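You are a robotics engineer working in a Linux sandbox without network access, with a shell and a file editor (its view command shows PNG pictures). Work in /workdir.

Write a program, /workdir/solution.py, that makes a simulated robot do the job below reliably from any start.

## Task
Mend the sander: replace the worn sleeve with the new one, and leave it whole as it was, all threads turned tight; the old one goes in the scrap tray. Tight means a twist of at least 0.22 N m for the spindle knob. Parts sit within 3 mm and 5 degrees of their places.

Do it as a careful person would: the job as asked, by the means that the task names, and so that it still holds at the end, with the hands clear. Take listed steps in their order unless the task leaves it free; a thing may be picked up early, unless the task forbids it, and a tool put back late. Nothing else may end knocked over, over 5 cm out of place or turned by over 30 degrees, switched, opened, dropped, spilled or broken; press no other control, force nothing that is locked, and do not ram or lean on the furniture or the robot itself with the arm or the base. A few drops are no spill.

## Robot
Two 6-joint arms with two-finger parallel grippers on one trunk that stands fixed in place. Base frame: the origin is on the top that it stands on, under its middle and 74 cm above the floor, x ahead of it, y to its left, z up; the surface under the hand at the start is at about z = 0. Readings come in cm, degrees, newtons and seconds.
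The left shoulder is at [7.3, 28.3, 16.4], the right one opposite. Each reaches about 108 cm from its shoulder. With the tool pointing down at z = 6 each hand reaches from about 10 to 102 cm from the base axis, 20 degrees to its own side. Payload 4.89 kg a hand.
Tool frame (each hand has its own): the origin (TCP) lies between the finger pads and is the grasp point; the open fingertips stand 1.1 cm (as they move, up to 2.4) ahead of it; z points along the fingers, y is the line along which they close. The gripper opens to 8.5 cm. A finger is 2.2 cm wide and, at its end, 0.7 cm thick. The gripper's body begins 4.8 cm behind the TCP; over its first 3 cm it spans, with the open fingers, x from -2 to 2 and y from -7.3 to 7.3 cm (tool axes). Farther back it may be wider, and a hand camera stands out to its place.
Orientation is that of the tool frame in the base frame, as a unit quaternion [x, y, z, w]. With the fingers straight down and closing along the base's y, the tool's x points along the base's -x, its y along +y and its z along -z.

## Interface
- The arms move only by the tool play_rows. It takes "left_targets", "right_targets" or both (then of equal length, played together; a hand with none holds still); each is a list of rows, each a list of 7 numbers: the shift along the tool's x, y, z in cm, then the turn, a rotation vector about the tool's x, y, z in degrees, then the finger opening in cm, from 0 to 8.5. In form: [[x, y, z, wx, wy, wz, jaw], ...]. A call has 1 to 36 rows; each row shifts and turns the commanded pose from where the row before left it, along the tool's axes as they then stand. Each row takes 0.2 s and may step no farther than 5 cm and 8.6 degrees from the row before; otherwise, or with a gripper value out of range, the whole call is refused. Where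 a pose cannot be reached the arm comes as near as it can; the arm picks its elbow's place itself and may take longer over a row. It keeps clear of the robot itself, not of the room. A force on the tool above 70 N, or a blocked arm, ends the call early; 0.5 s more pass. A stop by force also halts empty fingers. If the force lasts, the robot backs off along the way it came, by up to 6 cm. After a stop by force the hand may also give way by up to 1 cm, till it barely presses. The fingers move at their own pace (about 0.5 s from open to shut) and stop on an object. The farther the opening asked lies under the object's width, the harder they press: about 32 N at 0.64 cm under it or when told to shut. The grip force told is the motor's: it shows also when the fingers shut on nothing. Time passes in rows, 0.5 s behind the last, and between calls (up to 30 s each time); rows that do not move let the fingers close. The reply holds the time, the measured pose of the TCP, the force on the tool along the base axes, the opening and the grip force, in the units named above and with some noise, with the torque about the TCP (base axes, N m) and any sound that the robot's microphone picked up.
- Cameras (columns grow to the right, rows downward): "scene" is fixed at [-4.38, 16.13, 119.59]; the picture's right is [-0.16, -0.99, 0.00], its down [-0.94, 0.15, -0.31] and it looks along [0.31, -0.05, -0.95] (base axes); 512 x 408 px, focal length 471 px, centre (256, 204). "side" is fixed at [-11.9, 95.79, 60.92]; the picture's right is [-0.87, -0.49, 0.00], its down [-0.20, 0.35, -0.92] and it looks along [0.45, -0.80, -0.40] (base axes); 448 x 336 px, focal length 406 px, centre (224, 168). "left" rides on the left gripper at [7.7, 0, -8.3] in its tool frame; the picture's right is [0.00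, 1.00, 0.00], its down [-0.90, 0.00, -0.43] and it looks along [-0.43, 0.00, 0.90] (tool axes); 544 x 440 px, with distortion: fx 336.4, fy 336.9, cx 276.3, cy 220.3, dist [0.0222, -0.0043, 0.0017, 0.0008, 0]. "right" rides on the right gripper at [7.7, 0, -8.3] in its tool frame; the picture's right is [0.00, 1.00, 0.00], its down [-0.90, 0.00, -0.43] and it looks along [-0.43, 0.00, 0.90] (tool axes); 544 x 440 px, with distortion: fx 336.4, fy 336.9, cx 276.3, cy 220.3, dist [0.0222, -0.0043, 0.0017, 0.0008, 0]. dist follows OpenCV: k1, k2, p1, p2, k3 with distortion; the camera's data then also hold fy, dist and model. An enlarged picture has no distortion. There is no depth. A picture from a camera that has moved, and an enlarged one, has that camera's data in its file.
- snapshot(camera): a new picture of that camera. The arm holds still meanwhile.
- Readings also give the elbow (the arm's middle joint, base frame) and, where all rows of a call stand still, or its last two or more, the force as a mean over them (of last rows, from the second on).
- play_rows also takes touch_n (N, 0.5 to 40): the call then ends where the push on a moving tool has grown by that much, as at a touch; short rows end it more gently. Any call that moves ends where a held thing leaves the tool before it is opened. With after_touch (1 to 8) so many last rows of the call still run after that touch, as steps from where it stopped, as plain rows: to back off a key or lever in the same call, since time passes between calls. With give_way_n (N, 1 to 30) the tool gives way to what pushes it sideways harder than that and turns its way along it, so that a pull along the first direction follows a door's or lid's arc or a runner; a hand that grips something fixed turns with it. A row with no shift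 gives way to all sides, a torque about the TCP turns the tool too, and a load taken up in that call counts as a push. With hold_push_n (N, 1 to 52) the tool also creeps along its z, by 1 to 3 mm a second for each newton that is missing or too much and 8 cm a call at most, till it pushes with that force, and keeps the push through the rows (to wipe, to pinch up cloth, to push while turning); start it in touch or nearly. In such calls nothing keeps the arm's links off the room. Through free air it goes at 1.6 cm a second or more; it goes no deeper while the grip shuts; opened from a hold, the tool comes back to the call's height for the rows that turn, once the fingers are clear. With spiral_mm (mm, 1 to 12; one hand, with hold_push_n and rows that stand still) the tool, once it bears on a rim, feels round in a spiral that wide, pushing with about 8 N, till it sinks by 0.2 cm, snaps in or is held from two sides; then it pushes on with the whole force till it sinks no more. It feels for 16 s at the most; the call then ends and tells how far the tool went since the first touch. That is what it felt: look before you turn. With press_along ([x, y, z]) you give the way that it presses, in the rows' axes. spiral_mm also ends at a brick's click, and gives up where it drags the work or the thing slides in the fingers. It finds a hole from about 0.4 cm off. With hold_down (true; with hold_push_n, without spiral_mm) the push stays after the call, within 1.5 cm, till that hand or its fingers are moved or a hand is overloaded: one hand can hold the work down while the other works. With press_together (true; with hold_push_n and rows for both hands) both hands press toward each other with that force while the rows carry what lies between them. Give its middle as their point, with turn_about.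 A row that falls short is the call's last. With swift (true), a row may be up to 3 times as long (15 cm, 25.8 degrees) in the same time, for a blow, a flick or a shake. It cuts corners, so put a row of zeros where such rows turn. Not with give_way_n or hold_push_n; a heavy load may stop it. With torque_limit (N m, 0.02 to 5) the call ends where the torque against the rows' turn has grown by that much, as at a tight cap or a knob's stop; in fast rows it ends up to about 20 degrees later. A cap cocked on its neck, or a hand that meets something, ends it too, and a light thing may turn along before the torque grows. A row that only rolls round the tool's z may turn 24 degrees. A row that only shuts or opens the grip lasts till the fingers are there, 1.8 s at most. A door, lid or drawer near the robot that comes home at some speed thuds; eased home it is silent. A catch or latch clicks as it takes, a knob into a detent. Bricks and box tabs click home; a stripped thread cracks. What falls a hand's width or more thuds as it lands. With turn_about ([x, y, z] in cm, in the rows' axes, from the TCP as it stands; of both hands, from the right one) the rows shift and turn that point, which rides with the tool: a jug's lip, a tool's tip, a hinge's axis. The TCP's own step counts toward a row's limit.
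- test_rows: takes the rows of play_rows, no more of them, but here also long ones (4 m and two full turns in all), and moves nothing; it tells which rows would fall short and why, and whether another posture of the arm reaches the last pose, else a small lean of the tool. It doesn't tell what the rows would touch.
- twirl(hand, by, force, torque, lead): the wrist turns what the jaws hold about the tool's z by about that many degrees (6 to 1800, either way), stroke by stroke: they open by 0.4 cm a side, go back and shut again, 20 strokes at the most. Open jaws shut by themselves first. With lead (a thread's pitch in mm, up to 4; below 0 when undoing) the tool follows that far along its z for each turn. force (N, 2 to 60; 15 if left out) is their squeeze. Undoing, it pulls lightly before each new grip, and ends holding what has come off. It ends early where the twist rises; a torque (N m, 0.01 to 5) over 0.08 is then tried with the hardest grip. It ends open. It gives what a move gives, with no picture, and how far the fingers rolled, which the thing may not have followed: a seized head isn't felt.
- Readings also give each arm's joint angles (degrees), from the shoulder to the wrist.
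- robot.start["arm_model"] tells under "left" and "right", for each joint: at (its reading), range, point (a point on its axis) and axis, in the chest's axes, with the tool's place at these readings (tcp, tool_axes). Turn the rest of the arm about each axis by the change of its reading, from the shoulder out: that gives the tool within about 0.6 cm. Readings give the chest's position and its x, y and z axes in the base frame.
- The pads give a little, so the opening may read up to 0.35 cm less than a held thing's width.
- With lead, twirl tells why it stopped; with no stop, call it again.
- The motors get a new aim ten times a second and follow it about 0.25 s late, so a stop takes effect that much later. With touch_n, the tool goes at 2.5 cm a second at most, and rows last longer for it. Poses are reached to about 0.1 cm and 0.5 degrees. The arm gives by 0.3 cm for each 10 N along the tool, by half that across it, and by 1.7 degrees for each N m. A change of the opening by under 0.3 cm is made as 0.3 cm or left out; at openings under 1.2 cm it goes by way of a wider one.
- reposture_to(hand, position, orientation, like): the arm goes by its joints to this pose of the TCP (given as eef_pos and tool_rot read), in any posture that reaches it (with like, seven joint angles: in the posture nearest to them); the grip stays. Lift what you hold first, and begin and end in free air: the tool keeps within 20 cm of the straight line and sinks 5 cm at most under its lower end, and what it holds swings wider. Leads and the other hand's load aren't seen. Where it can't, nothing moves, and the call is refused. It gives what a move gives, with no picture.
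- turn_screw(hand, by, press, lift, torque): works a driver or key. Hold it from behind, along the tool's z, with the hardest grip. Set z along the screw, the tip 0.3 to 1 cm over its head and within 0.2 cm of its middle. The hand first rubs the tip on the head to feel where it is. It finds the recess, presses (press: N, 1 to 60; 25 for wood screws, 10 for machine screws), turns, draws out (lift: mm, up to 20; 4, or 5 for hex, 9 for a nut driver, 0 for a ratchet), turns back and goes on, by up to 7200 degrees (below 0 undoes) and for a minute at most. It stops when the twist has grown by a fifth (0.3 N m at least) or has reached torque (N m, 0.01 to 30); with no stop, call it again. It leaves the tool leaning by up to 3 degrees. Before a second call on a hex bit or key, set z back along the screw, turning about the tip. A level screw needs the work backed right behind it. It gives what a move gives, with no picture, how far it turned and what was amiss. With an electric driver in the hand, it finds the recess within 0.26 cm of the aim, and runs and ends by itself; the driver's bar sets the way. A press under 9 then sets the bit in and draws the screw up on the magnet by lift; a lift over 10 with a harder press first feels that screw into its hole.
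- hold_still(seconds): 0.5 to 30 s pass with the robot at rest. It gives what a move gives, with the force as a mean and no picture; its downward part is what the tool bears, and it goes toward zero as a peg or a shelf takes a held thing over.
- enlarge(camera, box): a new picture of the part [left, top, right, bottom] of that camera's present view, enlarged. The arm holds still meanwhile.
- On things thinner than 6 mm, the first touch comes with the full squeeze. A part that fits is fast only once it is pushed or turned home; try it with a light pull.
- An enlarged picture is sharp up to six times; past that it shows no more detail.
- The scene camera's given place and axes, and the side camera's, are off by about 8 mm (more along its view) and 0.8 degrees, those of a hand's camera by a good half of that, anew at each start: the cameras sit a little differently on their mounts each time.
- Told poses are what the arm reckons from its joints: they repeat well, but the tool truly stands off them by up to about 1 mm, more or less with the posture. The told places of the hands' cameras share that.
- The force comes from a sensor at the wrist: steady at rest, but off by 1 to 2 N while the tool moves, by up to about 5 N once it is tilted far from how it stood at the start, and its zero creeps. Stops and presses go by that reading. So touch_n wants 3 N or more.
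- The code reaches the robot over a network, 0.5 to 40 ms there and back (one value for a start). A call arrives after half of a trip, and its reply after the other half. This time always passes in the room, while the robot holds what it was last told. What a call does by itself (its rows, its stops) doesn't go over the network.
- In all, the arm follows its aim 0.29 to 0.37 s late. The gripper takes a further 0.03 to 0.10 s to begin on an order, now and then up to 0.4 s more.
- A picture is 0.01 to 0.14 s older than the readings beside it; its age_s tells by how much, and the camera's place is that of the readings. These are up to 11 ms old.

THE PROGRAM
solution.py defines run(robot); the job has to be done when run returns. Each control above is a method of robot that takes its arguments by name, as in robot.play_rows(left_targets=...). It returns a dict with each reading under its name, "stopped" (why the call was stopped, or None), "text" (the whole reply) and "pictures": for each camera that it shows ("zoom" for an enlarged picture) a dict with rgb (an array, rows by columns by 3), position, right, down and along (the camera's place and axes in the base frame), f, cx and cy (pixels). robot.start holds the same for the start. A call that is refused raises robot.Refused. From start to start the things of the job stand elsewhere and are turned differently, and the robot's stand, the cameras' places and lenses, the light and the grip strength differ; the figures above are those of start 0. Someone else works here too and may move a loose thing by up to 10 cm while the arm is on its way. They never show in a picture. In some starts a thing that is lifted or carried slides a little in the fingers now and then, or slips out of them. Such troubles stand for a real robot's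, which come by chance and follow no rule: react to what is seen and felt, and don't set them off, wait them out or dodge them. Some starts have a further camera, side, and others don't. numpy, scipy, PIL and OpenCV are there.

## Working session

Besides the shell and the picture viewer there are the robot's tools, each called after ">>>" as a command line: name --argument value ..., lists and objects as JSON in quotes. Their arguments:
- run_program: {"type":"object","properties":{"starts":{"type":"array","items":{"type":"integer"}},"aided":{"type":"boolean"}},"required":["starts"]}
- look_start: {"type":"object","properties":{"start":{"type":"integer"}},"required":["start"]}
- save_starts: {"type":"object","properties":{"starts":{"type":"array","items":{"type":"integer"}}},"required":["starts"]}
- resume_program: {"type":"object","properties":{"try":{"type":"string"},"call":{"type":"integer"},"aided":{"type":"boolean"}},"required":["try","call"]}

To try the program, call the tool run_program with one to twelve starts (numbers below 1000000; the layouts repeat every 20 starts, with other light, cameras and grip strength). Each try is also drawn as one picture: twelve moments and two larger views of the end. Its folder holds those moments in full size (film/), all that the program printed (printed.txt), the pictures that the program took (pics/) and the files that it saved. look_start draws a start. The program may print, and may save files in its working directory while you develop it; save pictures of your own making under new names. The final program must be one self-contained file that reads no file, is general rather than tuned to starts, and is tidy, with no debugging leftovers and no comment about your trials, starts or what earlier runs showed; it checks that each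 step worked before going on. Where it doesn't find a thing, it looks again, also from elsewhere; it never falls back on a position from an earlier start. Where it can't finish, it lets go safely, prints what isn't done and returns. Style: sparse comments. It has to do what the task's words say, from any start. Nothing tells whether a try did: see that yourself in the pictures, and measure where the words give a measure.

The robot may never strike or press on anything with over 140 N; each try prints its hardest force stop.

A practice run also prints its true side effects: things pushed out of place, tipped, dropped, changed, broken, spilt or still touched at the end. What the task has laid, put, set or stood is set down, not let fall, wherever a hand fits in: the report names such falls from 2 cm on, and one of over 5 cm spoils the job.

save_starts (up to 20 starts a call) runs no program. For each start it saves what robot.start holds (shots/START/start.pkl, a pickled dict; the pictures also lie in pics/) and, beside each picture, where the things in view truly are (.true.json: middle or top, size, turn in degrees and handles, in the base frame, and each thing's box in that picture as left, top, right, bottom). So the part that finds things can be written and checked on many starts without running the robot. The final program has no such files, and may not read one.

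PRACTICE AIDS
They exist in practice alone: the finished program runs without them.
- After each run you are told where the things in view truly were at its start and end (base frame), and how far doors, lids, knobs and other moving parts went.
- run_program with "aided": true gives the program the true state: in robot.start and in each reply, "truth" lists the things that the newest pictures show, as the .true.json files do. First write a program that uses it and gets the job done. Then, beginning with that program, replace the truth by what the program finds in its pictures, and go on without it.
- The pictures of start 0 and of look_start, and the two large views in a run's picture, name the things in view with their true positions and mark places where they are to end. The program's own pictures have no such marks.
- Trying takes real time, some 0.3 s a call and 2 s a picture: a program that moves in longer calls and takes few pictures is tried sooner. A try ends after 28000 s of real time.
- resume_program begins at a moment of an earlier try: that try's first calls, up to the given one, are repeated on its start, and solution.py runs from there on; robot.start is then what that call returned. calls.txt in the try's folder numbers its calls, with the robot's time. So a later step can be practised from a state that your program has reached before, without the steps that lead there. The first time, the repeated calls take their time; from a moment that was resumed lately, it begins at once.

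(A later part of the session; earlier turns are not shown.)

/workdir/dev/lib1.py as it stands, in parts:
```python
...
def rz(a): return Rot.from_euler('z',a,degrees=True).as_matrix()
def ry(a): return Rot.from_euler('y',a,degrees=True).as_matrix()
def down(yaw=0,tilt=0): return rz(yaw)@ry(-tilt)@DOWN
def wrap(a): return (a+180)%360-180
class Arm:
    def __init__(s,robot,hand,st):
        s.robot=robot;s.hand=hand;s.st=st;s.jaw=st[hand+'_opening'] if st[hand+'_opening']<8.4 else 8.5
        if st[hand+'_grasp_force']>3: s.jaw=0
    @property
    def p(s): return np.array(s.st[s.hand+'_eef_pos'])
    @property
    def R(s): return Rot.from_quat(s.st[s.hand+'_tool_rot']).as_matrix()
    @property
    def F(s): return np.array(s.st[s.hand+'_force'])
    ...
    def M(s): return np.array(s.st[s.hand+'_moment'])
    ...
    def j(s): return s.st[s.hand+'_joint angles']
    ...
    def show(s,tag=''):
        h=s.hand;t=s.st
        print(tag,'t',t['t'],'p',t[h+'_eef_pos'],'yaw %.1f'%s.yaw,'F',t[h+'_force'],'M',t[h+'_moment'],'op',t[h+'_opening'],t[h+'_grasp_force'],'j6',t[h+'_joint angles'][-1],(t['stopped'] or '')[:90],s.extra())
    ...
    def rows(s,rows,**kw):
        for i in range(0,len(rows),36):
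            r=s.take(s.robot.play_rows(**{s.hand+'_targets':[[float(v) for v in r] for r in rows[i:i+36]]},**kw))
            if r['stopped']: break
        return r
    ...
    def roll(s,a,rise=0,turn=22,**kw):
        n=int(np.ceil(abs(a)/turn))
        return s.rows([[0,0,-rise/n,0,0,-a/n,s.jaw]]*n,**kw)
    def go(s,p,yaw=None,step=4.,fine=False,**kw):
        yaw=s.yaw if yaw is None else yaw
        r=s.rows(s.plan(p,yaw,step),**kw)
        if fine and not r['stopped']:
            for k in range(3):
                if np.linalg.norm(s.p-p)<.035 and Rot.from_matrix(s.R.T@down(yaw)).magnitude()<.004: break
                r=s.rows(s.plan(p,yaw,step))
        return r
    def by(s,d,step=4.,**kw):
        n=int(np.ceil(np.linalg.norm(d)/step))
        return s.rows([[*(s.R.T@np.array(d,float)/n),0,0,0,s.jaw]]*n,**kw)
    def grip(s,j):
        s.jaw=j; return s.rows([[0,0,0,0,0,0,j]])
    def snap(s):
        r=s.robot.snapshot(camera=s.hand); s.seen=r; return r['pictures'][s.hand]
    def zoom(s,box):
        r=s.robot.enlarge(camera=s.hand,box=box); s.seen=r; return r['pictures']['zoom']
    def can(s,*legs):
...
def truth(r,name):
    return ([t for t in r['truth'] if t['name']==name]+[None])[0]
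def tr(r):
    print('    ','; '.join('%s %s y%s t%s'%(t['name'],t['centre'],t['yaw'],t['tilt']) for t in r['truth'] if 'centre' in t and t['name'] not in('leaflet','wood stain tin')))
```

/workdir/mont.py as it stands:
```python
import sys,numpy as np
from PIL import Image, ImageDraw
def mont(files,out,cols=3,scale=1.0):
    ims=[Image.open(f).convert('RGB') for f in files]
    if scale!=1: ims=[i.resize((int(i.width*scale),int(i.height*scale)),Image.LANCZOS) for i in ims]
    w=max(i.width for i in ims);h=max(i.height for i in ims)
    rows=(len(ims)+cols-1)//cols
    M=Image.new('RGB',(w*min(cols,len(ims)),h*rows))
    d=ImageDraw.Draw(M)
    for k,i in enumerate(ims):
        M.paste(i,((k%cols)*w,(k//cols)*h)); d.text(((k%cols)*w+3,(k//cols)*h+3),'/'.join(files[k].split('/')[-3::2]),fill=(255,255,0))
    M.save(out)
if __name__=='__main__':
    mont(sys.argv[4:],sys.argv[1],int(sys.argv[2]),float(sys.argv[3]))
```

```bash
cd /workdir; cat > dev/a2.py <<'E'
def run(robot):
    st=dict(robot.start)
    A=Arm(robot,'right',st);L=Arm(robot,'left',st)
    c=np.array(truth(st,'worn sleeve')['centre'][:2])
    ns=np.array(truth(st,'new sleeve')['centre'][:2])
    tray=np.array(truth(robot.start,'scrap')['top'][:2])
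    P=lambda xy,z:np.array([xy[0],xy[1],z])
    def inhand(name,tag,A=A,zoom=None):
        A.snap() if zoom is None else A.zoom(zoom)
        t=truth(A.seen,name)
        if t is None: print('INHAND',tag,name,'not seen');A.show();raise SystemExit
        o=A.R.T@(np.array(t['centre'])-A.p)
        print('INHAND',tag,name,o.round(2),'tilt',t['tilt'],'yaw',round(wrap(t['yaw']-A.yaw)),'op',st[A.hand+'_opening'],st[A.hand+'_grasp_force'],'t',st['t'],t['centre'])
        if st[A.hand+'_grasp_force']<2: tr(A.seen);raise SystemExit
        return A.R@o
    def where(name,guess,z,yaw):
        A.go(P(guess,z),yaw);A.snap();t=truth(A.seen,name)
        print('WHERE',name,guess,t and (t['centre'],t['tilt']),'t',st['t'])
        if t is None: raise SystemExit
        return np.array(t['centre'][:2]),t['yaw']
    def setdown(xy,z,yaw,opening,name,top,A=A):
        A.go(P(xy,top),yaw)
        A.go(P(xy,z+1.5),yaw);inhand(name,'low',A)
        A.by([0,0,-2.5],step=.25,touch_n=3);A.show('set')
        A.grip(opening);A.go(P(xy,top),yaw)
    spots=[c+[25,-6]];taken=[ns,spots[0]]
    for need in (8,8):
        cand=[np.array([x,y]) for x in np.arange(20,c[0]+8,1.5) for y in np.arange(-58,c[1]-20,1.5)]+[c+[29,-20],c+[30,-34]]
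        cand=[q for q in cand if min(np.linalg.norm(q-t) for t in taken)>need+3 and np.linalg.norm(q-[6,-42])>29]
        q=min(cand,key=lambda q:np.linalg.norm(q-c))
        spots.append(q);taken.append(q)
    print('spots',spots)
    Z=[186,220,366,366]
    try:
        L.go([38,46,50],0)
        A.go([30,0,50],0);A.snap()
        A.go([30,-28,50],0);A.snap()
        for y,z in ((-90,36),(0,42),(90,34),(180,36)):
            A.go(P(c+[2,0],z),y);A.snap()
        A.grip(4.5);A.go(P(c+[2.2,0],29.5),180);A.go(P(c+[2.2,0],27),180,step=1,fine=True);A.grip(0);inhand('spindle guard','grip');gp=A.p
        A.by([0,0,3],step=.5);inhand('spindle guard','up3');A.by([12,0,0]);inhand('spindle guard','up')
        setdown(spots[0],15.8,180,4.5,'spindle guard',32)
        A.grip(8.5)
        for y,z in ((180,32),(90,28),(0,30),(-90,28)):
            A.go(P(c,z),y);A.snap();A.zoom([186,140,366,286])
        y0=A.j[0]-166
        A.grip(4.6);A.go(P(c,26),y0);A.go(P(c,23.7),y0,step=1,fine=True);A.grip(0)
        for k in range(14):
            A.roll(330,rise=.115,turn=23.6);f0=A.F[2];z=A.p[2]
            if k>3:
                A.by([0,0,.3],step=.1,touch_n=4)
                if not st['stopped'] and A.F[2]>f0-2.5: break
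            d=A.R.T@(P(c,z)-A.p)
            A.rows([[0,0,0,0,0,0,4.4],[*d,0,0,0,4.4]]+[[0,0,0,0,0,(A.yaw-y0)/14,4.4]]*14+[[0,0,0,0,0,0,0]])
        A.show('off after %d'%(k+1))
        inhand('spindle knob','off',zoom=Z)
        A.by([0,0,3],step=1);inhand('spindle knob','up')
        A.roll(90-A.yaw)
        setdown(spots[1],3.3,90,5,'spindle knob',28)
        A.grip(4.2);A.go(P(c,28),90);A.go(P(c,25),90);A.snap();A.go(P(c,21.9),90,step=1,fine=True);A.grip(0);inhand('collar washer','grip',zoom=Z)
        A.by([0,0,4],step=1);inhand('collar washer','up')
        setdown(spots[2],2.9,90,4.2,'collar washer',28)
        A.go([35,-30,40],90)
        L.go(P(c,40),0);L.snap();L.go(P(c,30),-90);L.snap()
        L.grip(6.3);L.go(P(c,24),-90);L.snap();L.go(P(c,19.2),-90,step=1,fine=True);L.grip(3.7);inhand('worn sleeve','grip',L)
        L.by([0,0,12.5],step=1.5);inhand('worn sleeve','up',L)
        setdown(tray,8.2,-90,5.8,'worn sleeve',32,L)
        L.grip(8.5);L.snap();L.go([38,46,50],0)
        A.grip(8.5);A.go(P(ns,32),90)
        q,_=where('new sleeve',ns,18,90)
        q,_=where('new sleeve',q,14,90);A.grip(6.3)
        print('reach',[(z,A.can((P(q,z),90))[0]) for z in (7,7.8,8.6,10,12)])
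        A.go(P(q,7.8),90,step=1.5,fine=True);A.grip(3.7);inhand('new sleeve','grip')
        A.by([0,0,3],step=1);inhand('new sleeve','up3');A.go(P(q,32),90);inhand('new sleeve','up');A.go(P(c,32),90);o=inhand('new sleeve','over')
        A.go(P(c-o[:2],27.4),90,step=1.5,fine=True);A.by([0,0,-9],step=.5,touch_n=10);A.show('sleeve on');A.grip(6.3);A.go(P(c,28),90);A.snap()
        A.grip(8.5);A.go(P(spots[2],28),90);q,_=where('collar washer',spots[2],12,90);A.grip(4.2);q,_=where('collar washer',q,7,90)
        A.go(P(q,2.9),90,step=1.5,fine=True);A.grip(0);inhand('collar washer','grip',zoom=Z)
        A.go(P(q,27),90);inhand('collar washer','up');A.go(P(c,27),90);o=inhand('collar washer','over',zoom=Z)
        A.go(P(c-o[:2],25.6),90,step=1.5,fine=True);A.by([0,0,-4.5],step=.3,touch_n=5);A.show('washer on');A.grip(4.2);A.go(P(c,28),90);A.snap()
        A.grip(8.5);A.go(P(spots[1],28),90);q,ky=where('spindle knob',spots[1],12,90);A.grip(4.8);y=90;q,_=where('spindle knob',q,8,y)
        A.go(P(q,3.3),y,step=1.5,fine=True);A.grip(0);inhand('spindle knob','grip',zoom=Z)
        A.go(P(q,28),y);inhand('spindle knob','up');A.go(P(c,28),y);y1=A.j[0]+166;A.roll(y1-y);o=inhand('spindle knob','over',zoom=Z)
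        A.go(P(c-o[:2],26.2),y1,step=1.5,fine=True);A.by([0,0,-2.5],step=.2,touch_n=4);A.show('knob on');inhand('spindle knob','on')
        for k in range(12):
            A.roll(-330,rise=-.115,turn=23.6 if k<5 else 10,torque_limit=.15);A.show('turned');z=A.p[2]
            if st['stopped']: break
            d=A.R.T@(P(c,z)-A.p)
            A.rows([[0,0,0,0,0,0,4.4],[*d,0,0,0,4.4]]+[[0,0,0,0,0,(A.yaw-y1)/14,4.4]]*14+[[0,0,0,0,0,0,0]])
        for k in range(12):
            A.roll(-3);A.show('tight')
            if A.M[2]>.4: break
        A.grip(4.8);A.go(P(c,34));A.snap();tr(A.seen)
        A.grip(8.5);A.roll(180-A.yaw);A.go(P(spots[0],34),180);q,gy=where('spindle guard',spots[0],24,180);A.grip(4.5)
        y=gy+270;q=q+(rz(gy+90)@[-.5,0,0])[:2]
        A.go(P(q,19),y);A.go(P(q,15.8),y,step=1,fine=True);A.grip(0);inhand('spindle guard','grip')
        A.go(P(q,30.5),y);inhand('spindle guard','up');A.go(P(c+[12,0],30.5),180);o=inhand('spindle guard','near')
        A.go(P(c+[2.7,0]-o[:2],30),180,step=2,fine=True);inhand('spindle guard','over');A.zoom([186,50,366,196])
        A.by([0,0,-3.7],step=.25,touch_n=5);A.show('guard on');A.grip(4.5);A.go(P(c,42));A.snap();tr(A.seen)
    except SystemExit:
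        print('ABORT');robot.snapshot(camera='scene')
        for H in (A,L):
            H.grip(8.5);H.go(P(H.p,max(H.p[2],40)));H.snap();tr(H.seen)
E
cat dev/lib1.py dev/a2.py > solution.py
```

```text
(no output)
```

>>> run_program --starts '[0,9]' --aided true

```text
start 0: the program ran to its end; ended at 353 s after 244 calls; force stops 0; side effects: none; picture: runs/010_start0/film.png
truly, at the start (base frame, cm): new sleeve middle [27.1, -17.9, 3.8], turned -77.0 degrees; collar washer middle [23.2, 6.0, 19.7], turned -90.0 degrees; spindle guard middle [25.9, 6.0, 19.0], turned -90.0 degrees; spindle knob middle [23.2, 6.0, 21.6], turned -90.0 degrees; worn sleeve middle [23.2, 6.0, 15.2], turned -90.0 degrees; scrap top [25.2, 31.0, 0.4], turned -87.0 degrees; leaflet middle [55.3, 41.1, 13.3], turned -85.0 degrees
truly, at the end (base frame, cm): rubber drum middle [23.2, 6.0, 15.2], turned -90.0 degrees; new sleeve middle [23.2, 6.0, 15.2], turned -81.0 degrees; collar washer middle [53.4, -28.1, 0.7], turned -75.0 degrees; spindle guard middle [25.9, 6.1, 19.0], turned -91.0 degrees; spindle knob middle [23.2, 6.0, 21.6], turned 58.0 degrees; worn sleeve middle [25.3, 31.0, 4.2], turned -91.0 degrees; scrap top [25.2, 31.0, 0.4], turned -87.0 degrees
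w -108.7 F [-0.2, -0.2, 3.4] M [0.06, 0.14, 0.02] op 3.28 31.5 j6 163.7  []
turned t 296.2 p [23.17, 5.95, 23.84] yaw -108.6 F [-0.6, -0.3, 3.3] M [0.04, -0.07, 0.04] op 3.28 31.7 j6 163.7  []
turned t 309.1 p [23.2, 6.06, 23.64] yaw -108.2 F [1.7, -0.5, 0.0] M [0.17, 0.52, 0.01] op 3.28 31.6 j6 163.4  []
  STOP t 318.8 stopped in row 18 (right hand): the torque grew by the amount asked; the commanded pose is now the measured one
turned t 318.8 p [23.19, 5.96, 23.71] yaw 57.1 F [0.6, -0.8, 0.4] M [0.07, 0.13, -0.19] op 3.28 31.9 j6 -2.1 stopped in row 18 (right hand): the torque grew by the amount asked; the commanded pose is []
tight t 319.7 p [23.19, 5.96, 23.71] yaw 55.0 F [0.1, -0.1, 0.2] M [-0.04, 0.0, 0.21] op 3.28 31.9 j6 -0.1  []
tight t 320.6 p [23.2, 5.95, 23.68] yaw 52.0 F [0.2, 0.3, -0.2] M [-0.07, 0.0, 0.26] op 3.28 31.9 j6 2.9  []
tight t 321.4 p [23.2, 5.95, 23.68] yaw 49.2 F [0.4, -0.6, -0.2] M [0.07, 0.03, 0.28] op 3.28 31.4 j6 5.7  []
tight t 322.3 p [23.2, 5.95, 23.68] yaw 46.1 F [0.1, 0.0, 0.0] M [-0.01, -0.03, 0.3] op 3.28 31.7 j6 8.8  []
tight t 323.2 p [23.2, 5.95, 23.68] yaw 42.9 F [0.2, -0.1, 0.0] M [0.0, 0.0, 0.29] op 3.28 31.8 j6 12.1  []
tight t 324.0 p [23.2, 5.95, 23.68] yaw 40.9 F [0.6, -0.5, 0.5] M [0.02, -0.04, 0.72] op 3.32 32.1 j6 14.1  []
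     rubber drum [23.2, 6.0, 15.2] y-90.0 t0; new sleeve [23.2, 6.0, 15.2] y-81.0 t0; collar washer [53.4, -28.1, 0.7] y-75.0 t0; spindle guard [48.6, 0.1, 7.8] y-90.0 t0; spindle knob [23.2, 6.0, 21.6] y58.0 t0; worn sleeve [25.3, 31.0, 4.2] y-91.0 t0; scrap tray [25.2, 31.0, 1.5] y-87.0 t0
WHERE spindle guard [48.2  0. ] ([48.6, 0.1, 7.8], 0) t 332.9
INHAND grip spindle guard [ 0.43 -0.08  8.06] tilt 0 yaw 90 op 1.8 31.9 t 341.3 [48.6, 0.2, 7.8]
INHAND up spindle guard [ 0.45 -0.01  8.08] tilt 0 yaw 90 op 1.8 31.3 t 342.9 [48.5, 0.1, 22.4]
INHAND near spindle guard [ 0.39 -0.01  8.07] tilt 0 yaw 90 op 1.8 32.3 t 344.6 [35.6, 6.0, 22.4]
INHAND over spindle guard [ 0.26 -0.01  8.58] tilt 2 yaw 90 op 1.8 32.0 t 348.9 [25.7, 6.0, 21.3]
guard on t 350.4 p [25.44, 6.01, 29.55] yaw 179.8 F [0.1, -0.4, 0.4] M [0.02, 0.01, -0.02] op 1.8 32.0 j6 -126.8 stopped in row 5 (right hand): the force on the tool changed by as much as was asked; the  []
     rubber drum [23.2, 6.0, 15.2] y-90.0 t0; new sleeve [23.2, 6.0, 15.2] y-81.0 t0; collar washer [53.4, -28.1, 0.7] y-75.0 t0; spindle guard [25.9, 6.1, 19.0] y-91.0 t0; spindle knob [23.2, 6.0, 21.6] y58.0 t0; worn sleeve [25.3, 31.0, 4.2] y-91.0 t0

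start 9: the program ran to its end; ended at 357 s after 245 calls; force stops 0; side effects: none; picture: runs/010_start9/film.png
truly, at the start (base frame, cm): new sleeve middle [14.5, -22.1, 3.8], turned 126.0 degrees; collar washer middle [23.2, -4.0, 19.7], turned -90.0 degrees; spindle guard middle [25.9, -4.0, 19.0], turned -90.0 degrees; spindle knob middle [23.2, -4.0, 21.6], turned -90.0 degrees; worn sleeve middle [23.2, -4.0, 15.2], turned -90.0 degrees; scrap top [25.2, 21.0, 0.4], turned -87.0 degrees; leaflet middle [46.4, 27.5, 13.3], turned -92.0 degrees; wood stain tin middle [58.7, -53.0, 5.9], turned -54.0 degrees
truly, at the end (base frame, cm): rubber drum middle [25.2, 16.8, 2.5], turned -176.0 degrees; new sleeve middle [23.2, -4.0, 15.2], turned 124.0 degrees; collar washer middle [23.1, -4.0, 19.7], turned -91.0 degrees; spindle guard middle [25.9, -4.0, 19.0], turned -90.0 degrees; spindle knob middle [23.2, -4.0, 21.6], turned -87.0 degrees; worn sleeve middle [25.0, 20.5, 2.5], turned -178.0 degrees; scrap top [25.5, 17.1, 0.4], turned -87.0 degrees
2.3]
turned t 260.1 p [23.13, -4.06, 24.3] yaw -117.5 F [2.9, -3.6, 0.7] M [-0.21, 0.11, 0.06] op 3.39 38.7 j6 164.5  []
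turned t 269.8 p [23.21, -3.99, 24.18] yaw -116.5 F [-0.5, -4.2, 2.6] M [-0.03, 0.09, 0.04] op 3.39 38.0 j6 163.4  []
turned t 280.3 p [23.19, -3.97, 23.98] yaw -117.1 F [0.9, 0.2, -0.2] M [-0.03, 0.06, 0.03] op 3.39 38.9 j6 164.0  []
turned t 289.5 p [23.2, -3.99, 23.86] yaw -116.9 F [0.9, 0.7, -0.2] M [-0.14, 0.11, 0.06] op 3.36 38.6 j6 163.8  []
turned t 298.5 p [23.18, -4.01, 23.73] yaw -117.1 F [0.5, 0.4, -0.2] M [-0.06, 0.06, 0.03] op 3.36 38.6 j6 163.9  []
turned t 311.8 p [23.22, -3.96, 23.61] yaw -116.8 F [0.5, 0.6, -2.7] M [-0.03, 0.01, -0.02] op 3.36 38.5 j6 163.8  []
  STOP t 324.6 stopped in row 33 (right hand): the torque grew by the amount asked; the commanded pose is now the measured one
turned t 324.6 p [23.17, -4.02, 23.72] yaw -100.3 F [0.3, 0.9, -0.2] M [-0.18, 0.11, -0.44] op 3.33 38.8 j6 147.2 stopped in row 33 (right hand): the torque grew by the amount asked; the commanded pose is []
tight t 325.5 p [23.17, -4.02, 23.71] yaw -102.0 F [1.8, 0.0, -0.1] M [0.05, 0.28, 0.17] op 3.33 38.5 j6 148.9  []
tight t 326.3 p [23.17, -4.01, 23.7] yaw -104.8 F [1.4, 1.0, -0.3] M [-0.07, 0.32, 0.68] op 3.33 38.9 j6 151.7  []
     rubber drum [25.2, 16.8, 2.5] y-176.0 t90; new sleeve [23.2, -4.0, 15.2] y124.0 t0; collar washer [23.1, -4.0, 19.7] y-91.0 t0; spindle guard [48.7, -9.9, 7.8] y-90.0 t0; spindle knob [23.2, -4.0, 21.6] y-87.0 t0; worn sleeve [25.0, 20.5, 2.5] y-178.0 t90; scrap tray [25.5, 17.1, 1.5] y-87.0 t0
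WHERE spindle guard [ 48.2 -10. ] ([48.7, -9.9, 7.8], 0) t 336.3
INHAND grip spindle guard [ 0.45 -0.04  7.92] tilt 0 yaw 90 op 1.79 38.5 t 344.2 [48.7, -10.0, 7.8]
INHAND up spindle guard [0.41 0.03 7.87] tilt 0 yaw 90 op 1.79 38.5 t 345.6 [48.5, -9.9, 22.7]
INHAND near spindle guard [ 0.46 -0.01  7.9 ] tilt 0 yaw 90 op 1.79 38.9 t 347.2 [35.7, -4.0, 22.5]
INHAND over spindle guard [0.45 0.05 7.88] tilt 0 yaw 90 op 1.79 39.0 t 351.4 [25.8, -4.0, 22.1]
guard on t 355.0 p [25.46, -4.01, 26.88] yaw 180.0 F [0.5, 0.2, 0.9] M [-0.07, 0.07, 0.01] op 1.79 39.0 j6 -135.5 stopped in row 15 (right hand): the force on the tool changed by as much as was asked; the []
     rubber drum [25.2, 16.8, 2.5] y-176.0 t90; new sleeve [23.2, -4.0, 15.2] y124.0 t0; collar washer [23.1, -4.0, 19.7] y-91.0 t0; spindle guard [25.9, -4.0, 19.0] y-90.0 t0; spindle knob [23.2, -4.0, 21.6] y-87.0 t0; worn sleeve [25.0, 20.5, 2.5] y-178.0 t90
```

```bash
cd /workdir; grep -v INHAND runs/010_start0/printed.txt | cut -c1-150 | head -24; grep -E "INHAND|WHERE|reach|NOTE|STOP" runs/010_start9/printed.txt | cut -c1-130
```

```text
spots [array([48.2,  0. ]), array([ 52.2, -14. ]), array([ 53.2, -28. ])]
set t 33.1 p [48.22, 0.09, 16.7] yaw 180.2 F [0.0, -0.2, 0.1] M [0.0, -0.16, -0.02] op 1.8 32.0 j6 -148.2 stopped in row 5 (right hand): the force on 
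off after 7 t 113.2 p [23.16, 5.99, 24.8] yaw 218.7 F [2.8, -1.1, -1.6] M [0.07, -0.06, -0.04] op 3.32 31.4 j6 -163.6  []
set t 123.0 p [52.29, -13.9, 3.4] yaw 90.0 F [0.5, -0.3, 0.8] M [0.02, 0.04, 0.03] op 3.32 31.3 j6 -73.1 stopped in row 8 (right hand): the force on t
set t 144.5 p [53.13, -28.01, 2.91] yaw 90.0 F [0.4, -0.4, 1.0] M [0.01, 0.01, -0.01] op 2.36 31.6 j6 -89.3 stopped in row 8 (right hand): the force o
set t 173.7 p [25.32, 31.06, 8.13] yaw -90.2 F [-0.1, -1.2, 0.0] M [0.16, -0.07, -0.02] op 4.24 19.9 j6 -97.8 stopped in row 8 (left hand): the force 
WHERE new sleeve [ 27.1 -17.9] ([27.1, -17.9, 3.8], 0) t 185.2
WHERE new sleeve [ 27.1 -17.9] ([27.1, -17.9, 3.8], 0) t 186.3
reach [(7, True), (7.8, True), (8.6, True), (10, True), (12, True)]
sleeve on t 203.9 p [23.18, 5.91, 26.33] yaw 90.0 F [0.4, -0.3, -0.5] M [0.07, 0.02, -0.04] op 4.2 18.3 j6 -35.0 stopped in row 5 (right hand): the fo
WHERE collar washer [ 53.2 -28. ] ([53.2, -28.0, 0.7], 0) t 211.5
WHERE collar washer [ 53.2 -28. ] ([53.2, -28.0, 0.7], 0) t 213.9
  NOTE t 220.7 ['heard: thud']
  STOP t 220.7 stopped in row 6 (right hand): the held thing left the tool; the commanded pose is now the measured one
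  NOTE t 226.5 ['right hand out of reach, approached as far as the arm can: row 10 (row 10: the arm would meet the other arm; short by 0.8 cm and 0.0 
  NOTE t 227.4 ['right hand out of reach, approached as far as the arm can: row 1 (row 1: the arm would meet the other arm; short by 1.4 cm and 0.0 de
  NOTE t 228.3 ['right hand out of reach, approached as far as the arm can: row 1 (row 1: the arm would meet the other arm; short by 1.4 cm and 0.0 de
  NOTE t 229.1 ['right hand out of reach, approached as far as the arm can: row 1 (row 1: the arm would meet the other arm; short by 1.4 cm and 0.0 de
  NOTE t 230.0 ['right hand out of reach, approached as far as the arm can: row 1 (row 1: the arm would meet the other arm; short by 0.3 cm and 0.0 de
washer on t 230.0 p [14.15, 16.41, 26.6] yaw 90.2 F [-0.1, -0.4, 0.2] M [0.03, -0.01, 0.0] op 0.0 26.3 j6 -21.1  ['right hand out of reach, approached
WHERE spindle knob [ 52.2 -14. ] ([52.3, -13.9, 1.2], 0) t 238.0
WHERE spindle knob [ 52.3 -13.9] ([52.3, -13.9, 1.2], 0) t 240.2
knob on t 257.5 p [23.18, 5.98, 24.49] yaw 221.6 F [0.4, 0.0, 0.5] M [-0.01, 0.04, 0.01] op 3.32 31.5 j6 -166.4 stopped in row 11 (right hand): the fo
turned t 261.1 p [23.19, 5.99, 24.34] yaw -108.7 F [1.6, -0.7, 0.2] M [0.15, 0.37, 0.02] op 3.32 31.4 j6 163.9  []
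INHAND grip spindle guard [0.49 0.05 7.95] tilt 0 yaw 90 op 1.79 38.5 t 26.8 [25.9, -4.0, 19.0]
INHAND up3 spindle guard [0.5  0.01 7.94] tilt 0 yaw 90 op 1.79 39.3 t 28.7 [25.9, -4.0, 22.0]
INHAND up spindle guard [0.49 0.03 7.95] tilt 0 yaw 90 op 1.79 38.9 t 29.9 [37.9, -4.0, 22.0]
INHAND low spindle guard [ 0.46 -0.05  7.98] tilt 0 yaw 90 op 1.79 39.0 t 32.8 [48.6, -9.9, 9.4]
INHAND off spindle knob [-0.02 -0.03  2.22] tilt 0 yaw -153 op 3.39 38.4 t 116.6 [23.2, -4.0, 22.7]
INHAND up spindle knob [-0.01  0.02  2.24] tilt 0 yaw -153 op 3.39 38.9 t 117.8 [23.2, -4.1, 25.7]
INHAND low spindle knob [-0.08 -0.06  2.22] tilt 0 yaw -152 op 3.39 39.1 t 123.3 [30.6, -24.9, 2.6]
INHAND grip collar washer [-0.02 -0.02  2.26] tilt 0 yaw 180 op 2.41 39.0 t 137.5 [23.3, -4.0, 19.7]
INHAND up collar washer [-0.05 -0.06  2.22] tilt 0 yaw 180 op 2.41 38.7 t 139.0 [23.3, -4.0, 23.7]
INHAND low collar washer [ 0.03 -0.04  2.25] tilt 0 yaw 179 op 2.41 38.3 t 143.3 [52.2, -23.9, 2.1]
INHAND grip worn sleeve [-0.02 -0.1   4.11] tilt 0 yaw 0 op 4.17 20.1 t 164.2 [23.1, -4.0, 15.2]
INHAND up worn sleeve [-0.07 -0.14  4.14] tilt 0 yaw 0 op 4.17 19.4 t 166.7 [23.0, -4.0, 27.6]
INHAND low worn sleeve [-1.78 -0.11  3.23] tilt 50 yaw -2 op 4.17 19.1 t 170.5 [25.2, 19.3, 6.6]
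WHERE new sleeve [ 14.5 -22.1] ([14.5, -22.1, 3.8], 0) t 184.6
WHERE new sleeve [ 14.5 -22.1] ([14.5, -22.1, 3.8], 0) t 185.7
reach [(7, True), (7.8, True), (8.6, True), (10, True), (12, True)]
INHAND grip new sleeve [-0.09 -0.1   4.11] tilt 0 yaw 36 op 4.2 18.9 t 192.0 [14.6, -22.1, 3.8]
INHAND up3 new sleeve [-0.08 -0.06  4.18] tilt 0 yaw 36 op 4.2 18.6 t 193.3 [14.6, -22.1, 6.7]
INHAND up new sleeve [-0.08 -0.02  4.12] tilt 0 yaw 36 op 4.2 18.3 t 195.1 [14.5, -22.1, 27.9]
INHAND over new sleeve [-0.14 -0.06  4.18] tilt 1 yaw 37 op 4.2 18.6 t 197.0 [23.2, -3.8, 27.9]
WHERE collar washer [ 52.2 -24. ] ([52.2, -23.9, 0.7], 0) t 213.1
WHERE collar washer [ 52.2 -23.9] ([52.2, -23.9, 0.7], 0) t 215.1
INHAND grip collar washer [ 0.04 -0.07  2.18] tilt 0 yaw 179 op 2.41 39.1 t 220.1 [52.3, -23.9, 0.7]
INHAND up collar washer [0.08 0.01 2.16] tilt 1 yaw 180 op 2.41 38.7 t 222.2 [52.1, -23.9, 24.9]
INHAND over collar washer [ 0.06 -0.06  2.15] tilt 0 yaw 180 op 2.41 38.2 t 224.8 [23.2, -4.0, 24.9]
WHERE spindle knob [ 30.5 -25. ] ([30.6, -24.9, 1.2], 0) t 238.3
WHERE spindle knob [ 30.6 -24.9] ([30.6, -24.9, 1.2], 0) t 240.2
INHAND grip spindle knob [ 0.05 -0.02  2.07] tilt 0 yaw -153 op 3.39 38.8 t 245.1 [30.6, -24.9, 1.2]
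INHAND up spindle knob [0.1  0.02 2.12] tilt 0 yaw -153 op 3.39 38.8 t 247.2 [30.5, -25.0, 25.9]
INHAND over spindle knob [0.1  0.06 2.12] tilt 0 yaw -153 op 3.39 39.1 t 251.0 [23.3, -4.0, 25.8]
INHAND on spindle knob [ 0.07 -0.01  2.12] tilt 0 yaw -153 op 3.39 39.3 t 256.6 [23.2, -4.0, 22.3]
  STOP t 324.6 stopped in row 33 (right hand): the torque grew by the amount asked; the commanded pose is now the measured one
WHERE spindle guard [ 48.2 -10. ] ([48.7, -9.9, 7.8], 0) t 336.3
INHAND grip spindle guard [ 0.45 -0.04  7.92] tilt 0 yaw 90 op 1.79 38.5 t 344.2 [48.7, -10.0, 7.8]
INHAND up spindle guard [0.41 0.03 7.87] tilt 0 yaw 90 op 1.79 38.5 t 345.6 [48.5, -9.9, 22.7]
INHAND near spindle guard [ 0.46 -0.01  7.9 ] tilt 0 yaw 90 op 1.79 38.9 t 347.2 [35.7, -4.0, 22.5]
INHAND over spindle guard [0.45 0.05 7.88] tilt 0 yaw 90 op 1.79 39.0 t 351.4 [25.8, -4.0, 22.1]
```

```bash
cd /workdir; grep -E "INHAND" runs/010_start0/printed.txt | cut -c1-125|head -24; ls runs/010_start9/pics/*left.png; python3 mont.py pics/a.png 4 0.85 $(ls runs/010_start9/pics/*left.png | tail -7) $(ls runs/010_start0/pics/*left.png | tail -3|head -1)
```

```text
INHAND grip spindle guard [0.52 0.03 8.06] tilt 0 yaw 90 op 1.8 31.9 t 25.3 [25.9, 6.0, 19.0]
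INHAND up3 spindle guard [ 0.55 -0.01  8.03] tilt 0 yaw 90 op 1.8 32.0 t 27.2 [25.9, 6.0, 22.0]
INHAND up spindle guard [ 0.52 -0.02  8.02] tilt 0 yaw 90 op 1.8 32.2 t 28.6 [37.9, 6.0, 22.0]
INHAND low spindle guard [0.29 0.04 8.72] tilt 2 yaw 90 op 1.8 32.0 t 31.6 [48.5, 0.1, 8.6]
INHAND off spindle knob [-0.04 -0.05  2.2 ] tilt 0 yaw -162 op 3.32 31.4 t 113.2 [23.1, 6.0, 22.6]
INHAND up spindle knob [0.05 0.   2.23] tilt 0 yaw -162 op 3.32 31.2 t 114.5 [23.1, 6.1, 25.7]
INHAND low spindle knob [-0.04 -0.07  2.22] tilt 0 yaw -162 op 3.32 31.1 t 120.8 [52.3, -13.9, 2.6]
INHAND grip collar washer [0.02 0.03 2.31] tilt 0 yaw -180 op 2.4 32.4 t 135.8 [23.2, 6.0, 19.7]
INHAND up collar washer [0.04 0.02 2.25] tilt 0 yaw -180 op 2.4 31.8 t 137.3 [23.2, 5.9, 23.7]
INHAND low collar washer [-0.01 -0.03  2.19] tilt 0 yaw -173 op 2.36 31.9 t 142.3 [53.2, -28.0, 2.2]
INHAND grip worn sleeve [-0.07 -0.03  3.93] tilt 0 yaw 0 op 4.24 20.8 t 164.9 [23.2, 6.0, 15.2]
INHAND up worn sleeve [-0.08  0.03  3.96] tilt 0 yaw 0 op 4.24 21.3 t 167.4 [23.3, 6.0, 27.7]
INHAND low worn sleeve [-0.06  0.06  3.96] tilt 0 yaw -1 op 4.24 20.4 t 171.4 [25.3, 31.0, 5.8]
INHAND grip new sleeve [ 0.01 -0.02  4.02] tilt 0 yaw -167 op 4.16 17.6 t 192.8 [27.1, -17.9, 3.8]
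INHAND up3 new sleeve [-0.01 -0.02  4.05] tilt 0 yaw -167 op 4.16 17.1 t 194.1 [27.1, -17.9, 6.8]
INHAND up new sleeve [ 0.03 -0.01  4.04] tilt 0 yaw -168 op 4.16 18.0 t 196.0 [27.0, -17.9, 27.9]
INHAND over new sleeve [-0.04 -0.    4.08] tilt 0 yaw -167 op 4.16 18.0 t 198.3 [23.2, 6.1, 27.9]
INHAND grip collar washer [-0.01 -0.    2.17] tilt 0 yaw -173 op 2.36 31.9 t 218.9 [53.2, -28.0, 0.7]
INHAND up collar washer [ 0.16 -0.26 20.95] tilt 0 yaw -165 op 0.0 25.4 t 220.7 [53.4, -28.1, 0.7]
INHAND over collar washer [ 34.24 -30.    26.33] tilt 0 yaw -165 op 0.0 25.7 t 223.8 [53.4, -28.1, 0.7]
INHAND grip spindle knob [-0.02 -0.03  2.12] tilt 0 yaw -162 op 3.32 31.8 t 244.3 [52.4, -13.9, 1.2]
INHAND up spindle knob [-0.05  0.04  2.15] tilt 0 yaw -162 op 3.32 32.1 t 246.4 [52.2, -13.8, 25.9]
INHAND over spindle knob [ 0.01 -0.02  2.13] tilt 0 yaw -162 op 3.32 31.2 t 251.0 [23.3, 6.2, 25.7]
INHAND on spindle knob [ 0.02 -0.01  2.19] tilt 0 yaw -163 op 3.32 31.5 t 257.5 [23.2, 6.0, 22.3]
runs/010_start9/pics/000_left.png
runs/010_start9/pics/119_left.png
runs/010_start9/pics/121_left.png
runs/010_start9/pics/125_left.png
runs/010_start9/pics/131_left.png
runs/010_start9/pics/133_left.png
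runs/010_start9/pics/137_left.png
runs/010_start9/pics/142_left.png
```

View /workdir/pics/a.png

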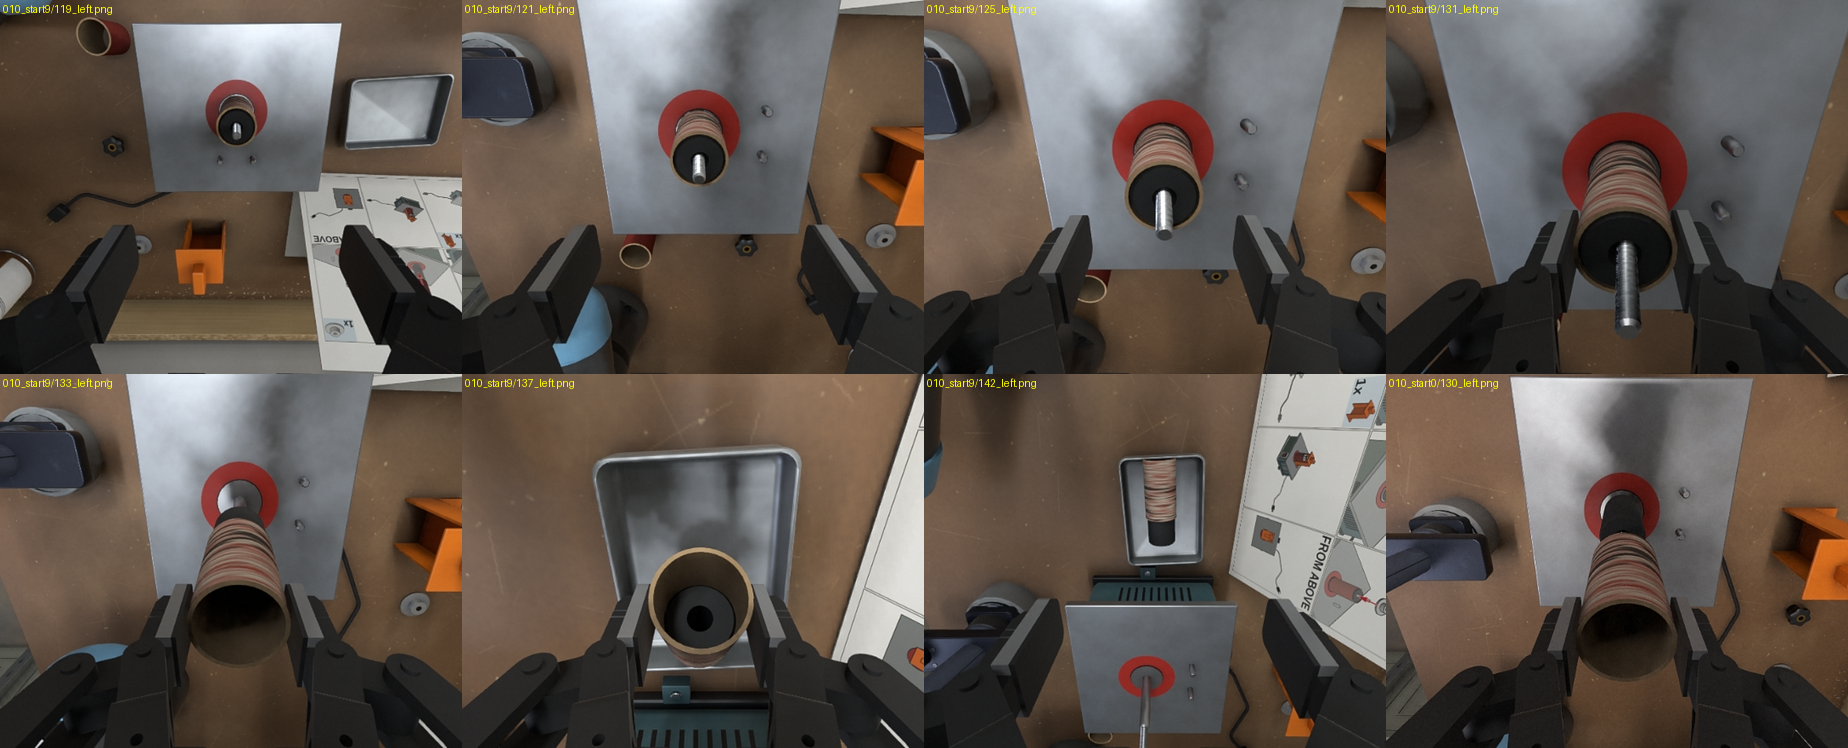

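```bash
cd /workdir; python3 - <<'E'
s=open('dev/lib1.py').read()
s=s.replace("""        return r
    def rows(""","""        if r['stopped'] and 'left the tool' in r['stopped']: s.show('LOST'); raise Lost
        return r
    def rows(""")
s=s.replace("class Arm:","class Lost(Exception): pass\nclass Arm:")
open('dev/lib1.py','w').write(s)
E
cat > dev/a3.py <<'E'
def run(robot):
    st=dict(robot.start)
    A=Arm(robot,'right',st);L=Arm(robot,'left',st)
    c=np.array(truth(st,'worn sleeve')['centre'][:2])
    ns=np.array(truth(st,'new sleeve')['centre'][:2])
    tray=np.array(truth(robot.start,'scrap')['top'][:2])
    P=lambda xy,z:np.array([xy[0],xy[1],z])
    ref={}
    def inhand(name,tag,A=A,zoom=None):
        A.snap() if zoom is None else A.zoom(zoom)
        t=truth(A.seen,name)
        if t is None or st[A.hand+'_grasp_force']<2 or st[A.hand+'_opening']<1: print('INHAND',tag,name,'not held',t);A.show();raise Lost
        o=A.R.T@(np.array(t['centre'])-A.p)
        if tag=='grip': ref[name]=o
        print('SLID' if np.linalg.norm(o-ref[name])>.2 or t['tilt']>1 else 'INHAND',tag,name,(o-ref[name]).round(2),'tilt',t['tilt'],'yaw',round(wrap(t['yaw']-A.yaw)),'op',st[A.hand+'_opening'],st[A.hand+'_grasp_force'],'t',st['t'],t['centre'])
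        ref[name]=o
        return A.R@o
    def where(name,guess,z,yaw,A=A):
        A.go(P(guess,z),yaw);A.snap();t=truth(A.seen,name)
        print('MOVED' if t is None or np.linalg.norm(t['centre'][:2]-guess)>.8 else 'WHERE',name,guess,t and (t['centre'],t['tilt']),'t',st['t'])
        if t is None or t['tilt']>10: raise SystemExit
        return np.array(t['centre']),t['yaw']
    def setdown(xy,z,yaw,opening,name,top,A=A):
        A.go(P(xy,top),yaw);o=inhand(name,'across',A)
        A.go(P(xy,z+2.5),yaw);inhand(name,'low',A)
        A.by([0,0,-3.5],step=.25,touch_n=3);A.show('set')
        A.grip(opening);A.go(P(xy,top),yaw)
    spots=[c+[25,-6]];taken=[ns,spots[0]]
    for need in (8,8):
        cand=[np.array([x,y]) for x in np.arange(20,c[0]+8,1.5) for y in np.arange(-58,c[1]-20,1.5)]+[c+[29,-20],c+[30,-34]]
        cand=[q for q in cand if min(np.linalg.norm(q-t) for t in taken)>need+3 and np.linalg.norm(q-[6,-42])>29]
        q=min(cand,key=lambda q:np.linalg.norm(q-c))
        spots.append(q);taken.append(q)
    Z=[186,220,366,366]
    spec={'spindle guard':(4.5,0,8.0),'spindle knob':(4.8,0,2.1),'collar washer':(4.2,0,2.15),'worn sleeve':(6.3,4.0,4.0),'new sleeve':(6.3,4.0,4.0)}
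    def pick(name,guess,yaw,A=A,z=None):
        op,gr,dz=spec[name]
        A.grip(8.5);A.go(P(A.p,max(A.p[2],34)));A.go(P(guess,34),yaw)
        q,y=where(name,guess,34 if z is None else z+dz+10,yaw,A)
        A.grip(op)
        q,y=where(name,q[:2],q[2]+dz+5,yaw,A)
        if name=='spindle guard': yaw=180+wrap(y+90);q=q+rz(y+90)@[-.5,0,0]
        A.go(q+[0,0,dz+2],yaw);A.go(q+[0,0,dz],yaw,step=1,fine=True);A.grip(gr);inhand(name,'grip',A,None if 'guard' in name else Z)
    def job(name,A,first,then,yaw):
        for k in range(3):
            try:
                first() if k==0 else pick(name,pos,yaw,A)
                return then()
            except Lost:
                pos=A.p[:2];A.grip(8.5);A.go(P(A.p,max(A.p[2],34)));A.snap();t=truth(A.seen,name) or truth(robot.snapshot(camera='scene'),name)
                print('FELL',name,t and (t['centre'],t['tilt']))
                if t is None: raise SystemExit
                pos=np.array(t['centre'][:2])
    def lift(name,z,A=A):
        A.by([0,0,3],step=.75);inhand(name,'up3',A)
        if z>A.p[2]+1: A.go(P(A.p,z),step=3);inhand(name,'up',A)
    try:
        L.go([38,46,50],0)
        A.go([30,0,50],0);A.snap()
        A.go([30,-28,50],0);A.snap()
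        for y,z in ((-90,36),(0,42),(90,34),(180,36)):
            A.go(P(c+[2,0],z),y);A.snap()
        n='spindle guard'
        def then(): lift(n,31);A.by([12,0,0]);setdown(spots[0],15.8,180,4.5,n,32)
        job(n,A,lambda:pick(n,c+[2.7,0],180,z=19),then,180)
        A.grip(8.5)
        for y,z in ((180,32),(90,28),(0,30),(-90,28)):
            A.go(P(c,z),y);A.snap();A.zoom([186,140,366,286])
        y0=A.j[0]-166;n='spindle knob'
        def first():
            A.grip(4.6);A.go(P(c,26),y0);A.go(P(c,23.6),y0,step=1,fine=True);A.grip(0)
            for k in range(14):
                A.roll(330,rise=.115,turn=23.6);f0=A.F[2];z=A.p[2]
                if k>3:
                    A.by([0,0,.3],step=.1,touch_n=4)
                    if not st['stopped'] and A.F[2]>f0-2.5: break
                d=A.R.T@(P(c,z)-A.p)
                A.rows([[0,0,0,0,0,0,4.4],[*d,0,0,0,4.4]]+[[0,0,0,0,0,(A.yaw-y0)/14,4.4]]*14+[[0,0,0,0,0,0,0]])
            A.show('off after %d'%(k+1));inhand(n,'grip',zoom=Z)
        def then(): lift(n,28);A.roll(90.01-A.yaw);setdown(spots[1],3.3,90,5,n,28)
        job(n,A,first,then,90)
        n='collar washer'
        def then(): lift(n,28);setdown(spots[2],2.9,90,4.2,n,28)
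        job(n,A,lambda:pick(n,c,90,z=19.7),then,90)
        A.go([35,-30,40],90)
        L.go(P(c,40),0);L.snap();n='worn sleeve'
        def then():
            lift(n,32.5,L);t=truth(L.seen,'rubber drum');print('DRUM',t and t['centre'],L.F)
            setdown(tray,8.2,-90,5.8,n,32.5,L)
        job(n,L,lambda:pick(n,c,-90,L,15.2),then,-90)
        L.grip(8.5);L.snap();L.go([38,46,50],0)
        n='new sleeve'
        def then():
            lift(n,32.5);A.go(P(c,32.5),90);o=inhand(n,'over')
            A.go(P(c,23.5)-o,90,step=1.5,fine=True);inhand(n,'before');A.by([0,0,-9],step=.5,touch_n=8);A.show('sleeve on');inhand(n,'on');A.grip(6.3);A.go(P(c,28),90);A.snap()
        job(n,A,lambda:pick(n,ns,90,z=3.8),then,90)
        n='collar washer'
        def then():
            lift(n,28);A.go(P(c,28),90);o=inhand(n,'over',zoom=Z)
            A.go(P(c,23.5)-o,90,step=1.5,fine=True);inhand(n,'before');A.by([0,0,-4.5],step=.3,touch_n=5);A.show('washer on');A.grip(4.2);A.go(P(c,28),90);A.snap()
        job(n,A,lambda:pick(n,spots[2],90,z=.7),then,90)
        n='spindle knob'
        def then():
            lift(n,28);A.go(P(c,28));y1=A.j[0]+166;A.roll(y1-A.yaw);o=inhand(n,'over',zoom=Z)
            A.go(P(c,24)-o,y1,step=1.5,fine=True);inhand(n,'before');A.by([0,0,-2.5],step=.2,touch_n=4);A.show('knob on');inhand(n,'on')
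            for k in range(12):
                A.roll(-330,rise=-.115,turn=23.6 if k<5 else 10,torque_limit=.15);A.show('turned');z=A.p[2]
                if st['stopped']: break
                d=A.R.T@(P(c,z)-A.p)
                A.rows([[0,0,0,0,0,0,4.4],[*d,0,0,0,4.4]]+[[0,0,0,0,0,(A.yaw-y1)/14,4.4]]*14+[[0,0,0,0,0,0,0]])
            for k in range(15):
                A.roll(-1.5);A.show('tight')
                if A.M[2]>.4: break
            A.grip(4.8);A.go(P(c,34));A.snap()
        job(n,A,lambda:pick(n,spots[1],90,z=1.2),then,90)
        n='spindle guard'
        def then():
            lift(n,31.5);A.go(P(c+[12,0],31.5),180);o=inhand(n,'near')
            A.go(P(c+[2.7,0],22)-o,180,step=2,fine=True);o=inhand(n,'over');A.go(P(c+[2.7,0],21.5)-o,180,step=2,fine=True);A.zoom([186,50,366,196])
            A.by([0,0,-3.7],step=.25,touch_n=5);A.show('guard on');inhand(n,'on');A.grip(4.5);A.go(P(c,42));A.snap();tr(A.seen)
        job(n,A,lambda:pick(n,spots[0]+[.5,0],180,z=7.8),then,180)
    except SystemExit:
        print('ABORT');robot.snapshot(camera='scene')
        for H in (A,L):
            H.grip(8.5);H.go(P(H.p,max(H.p[2],40)));H.snap();tr(H.seen)
    for k in range(12): print('.'*150)
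E
cat dev/lib1.py dev/a3.py > solution.py
```

```text
(no output)
```

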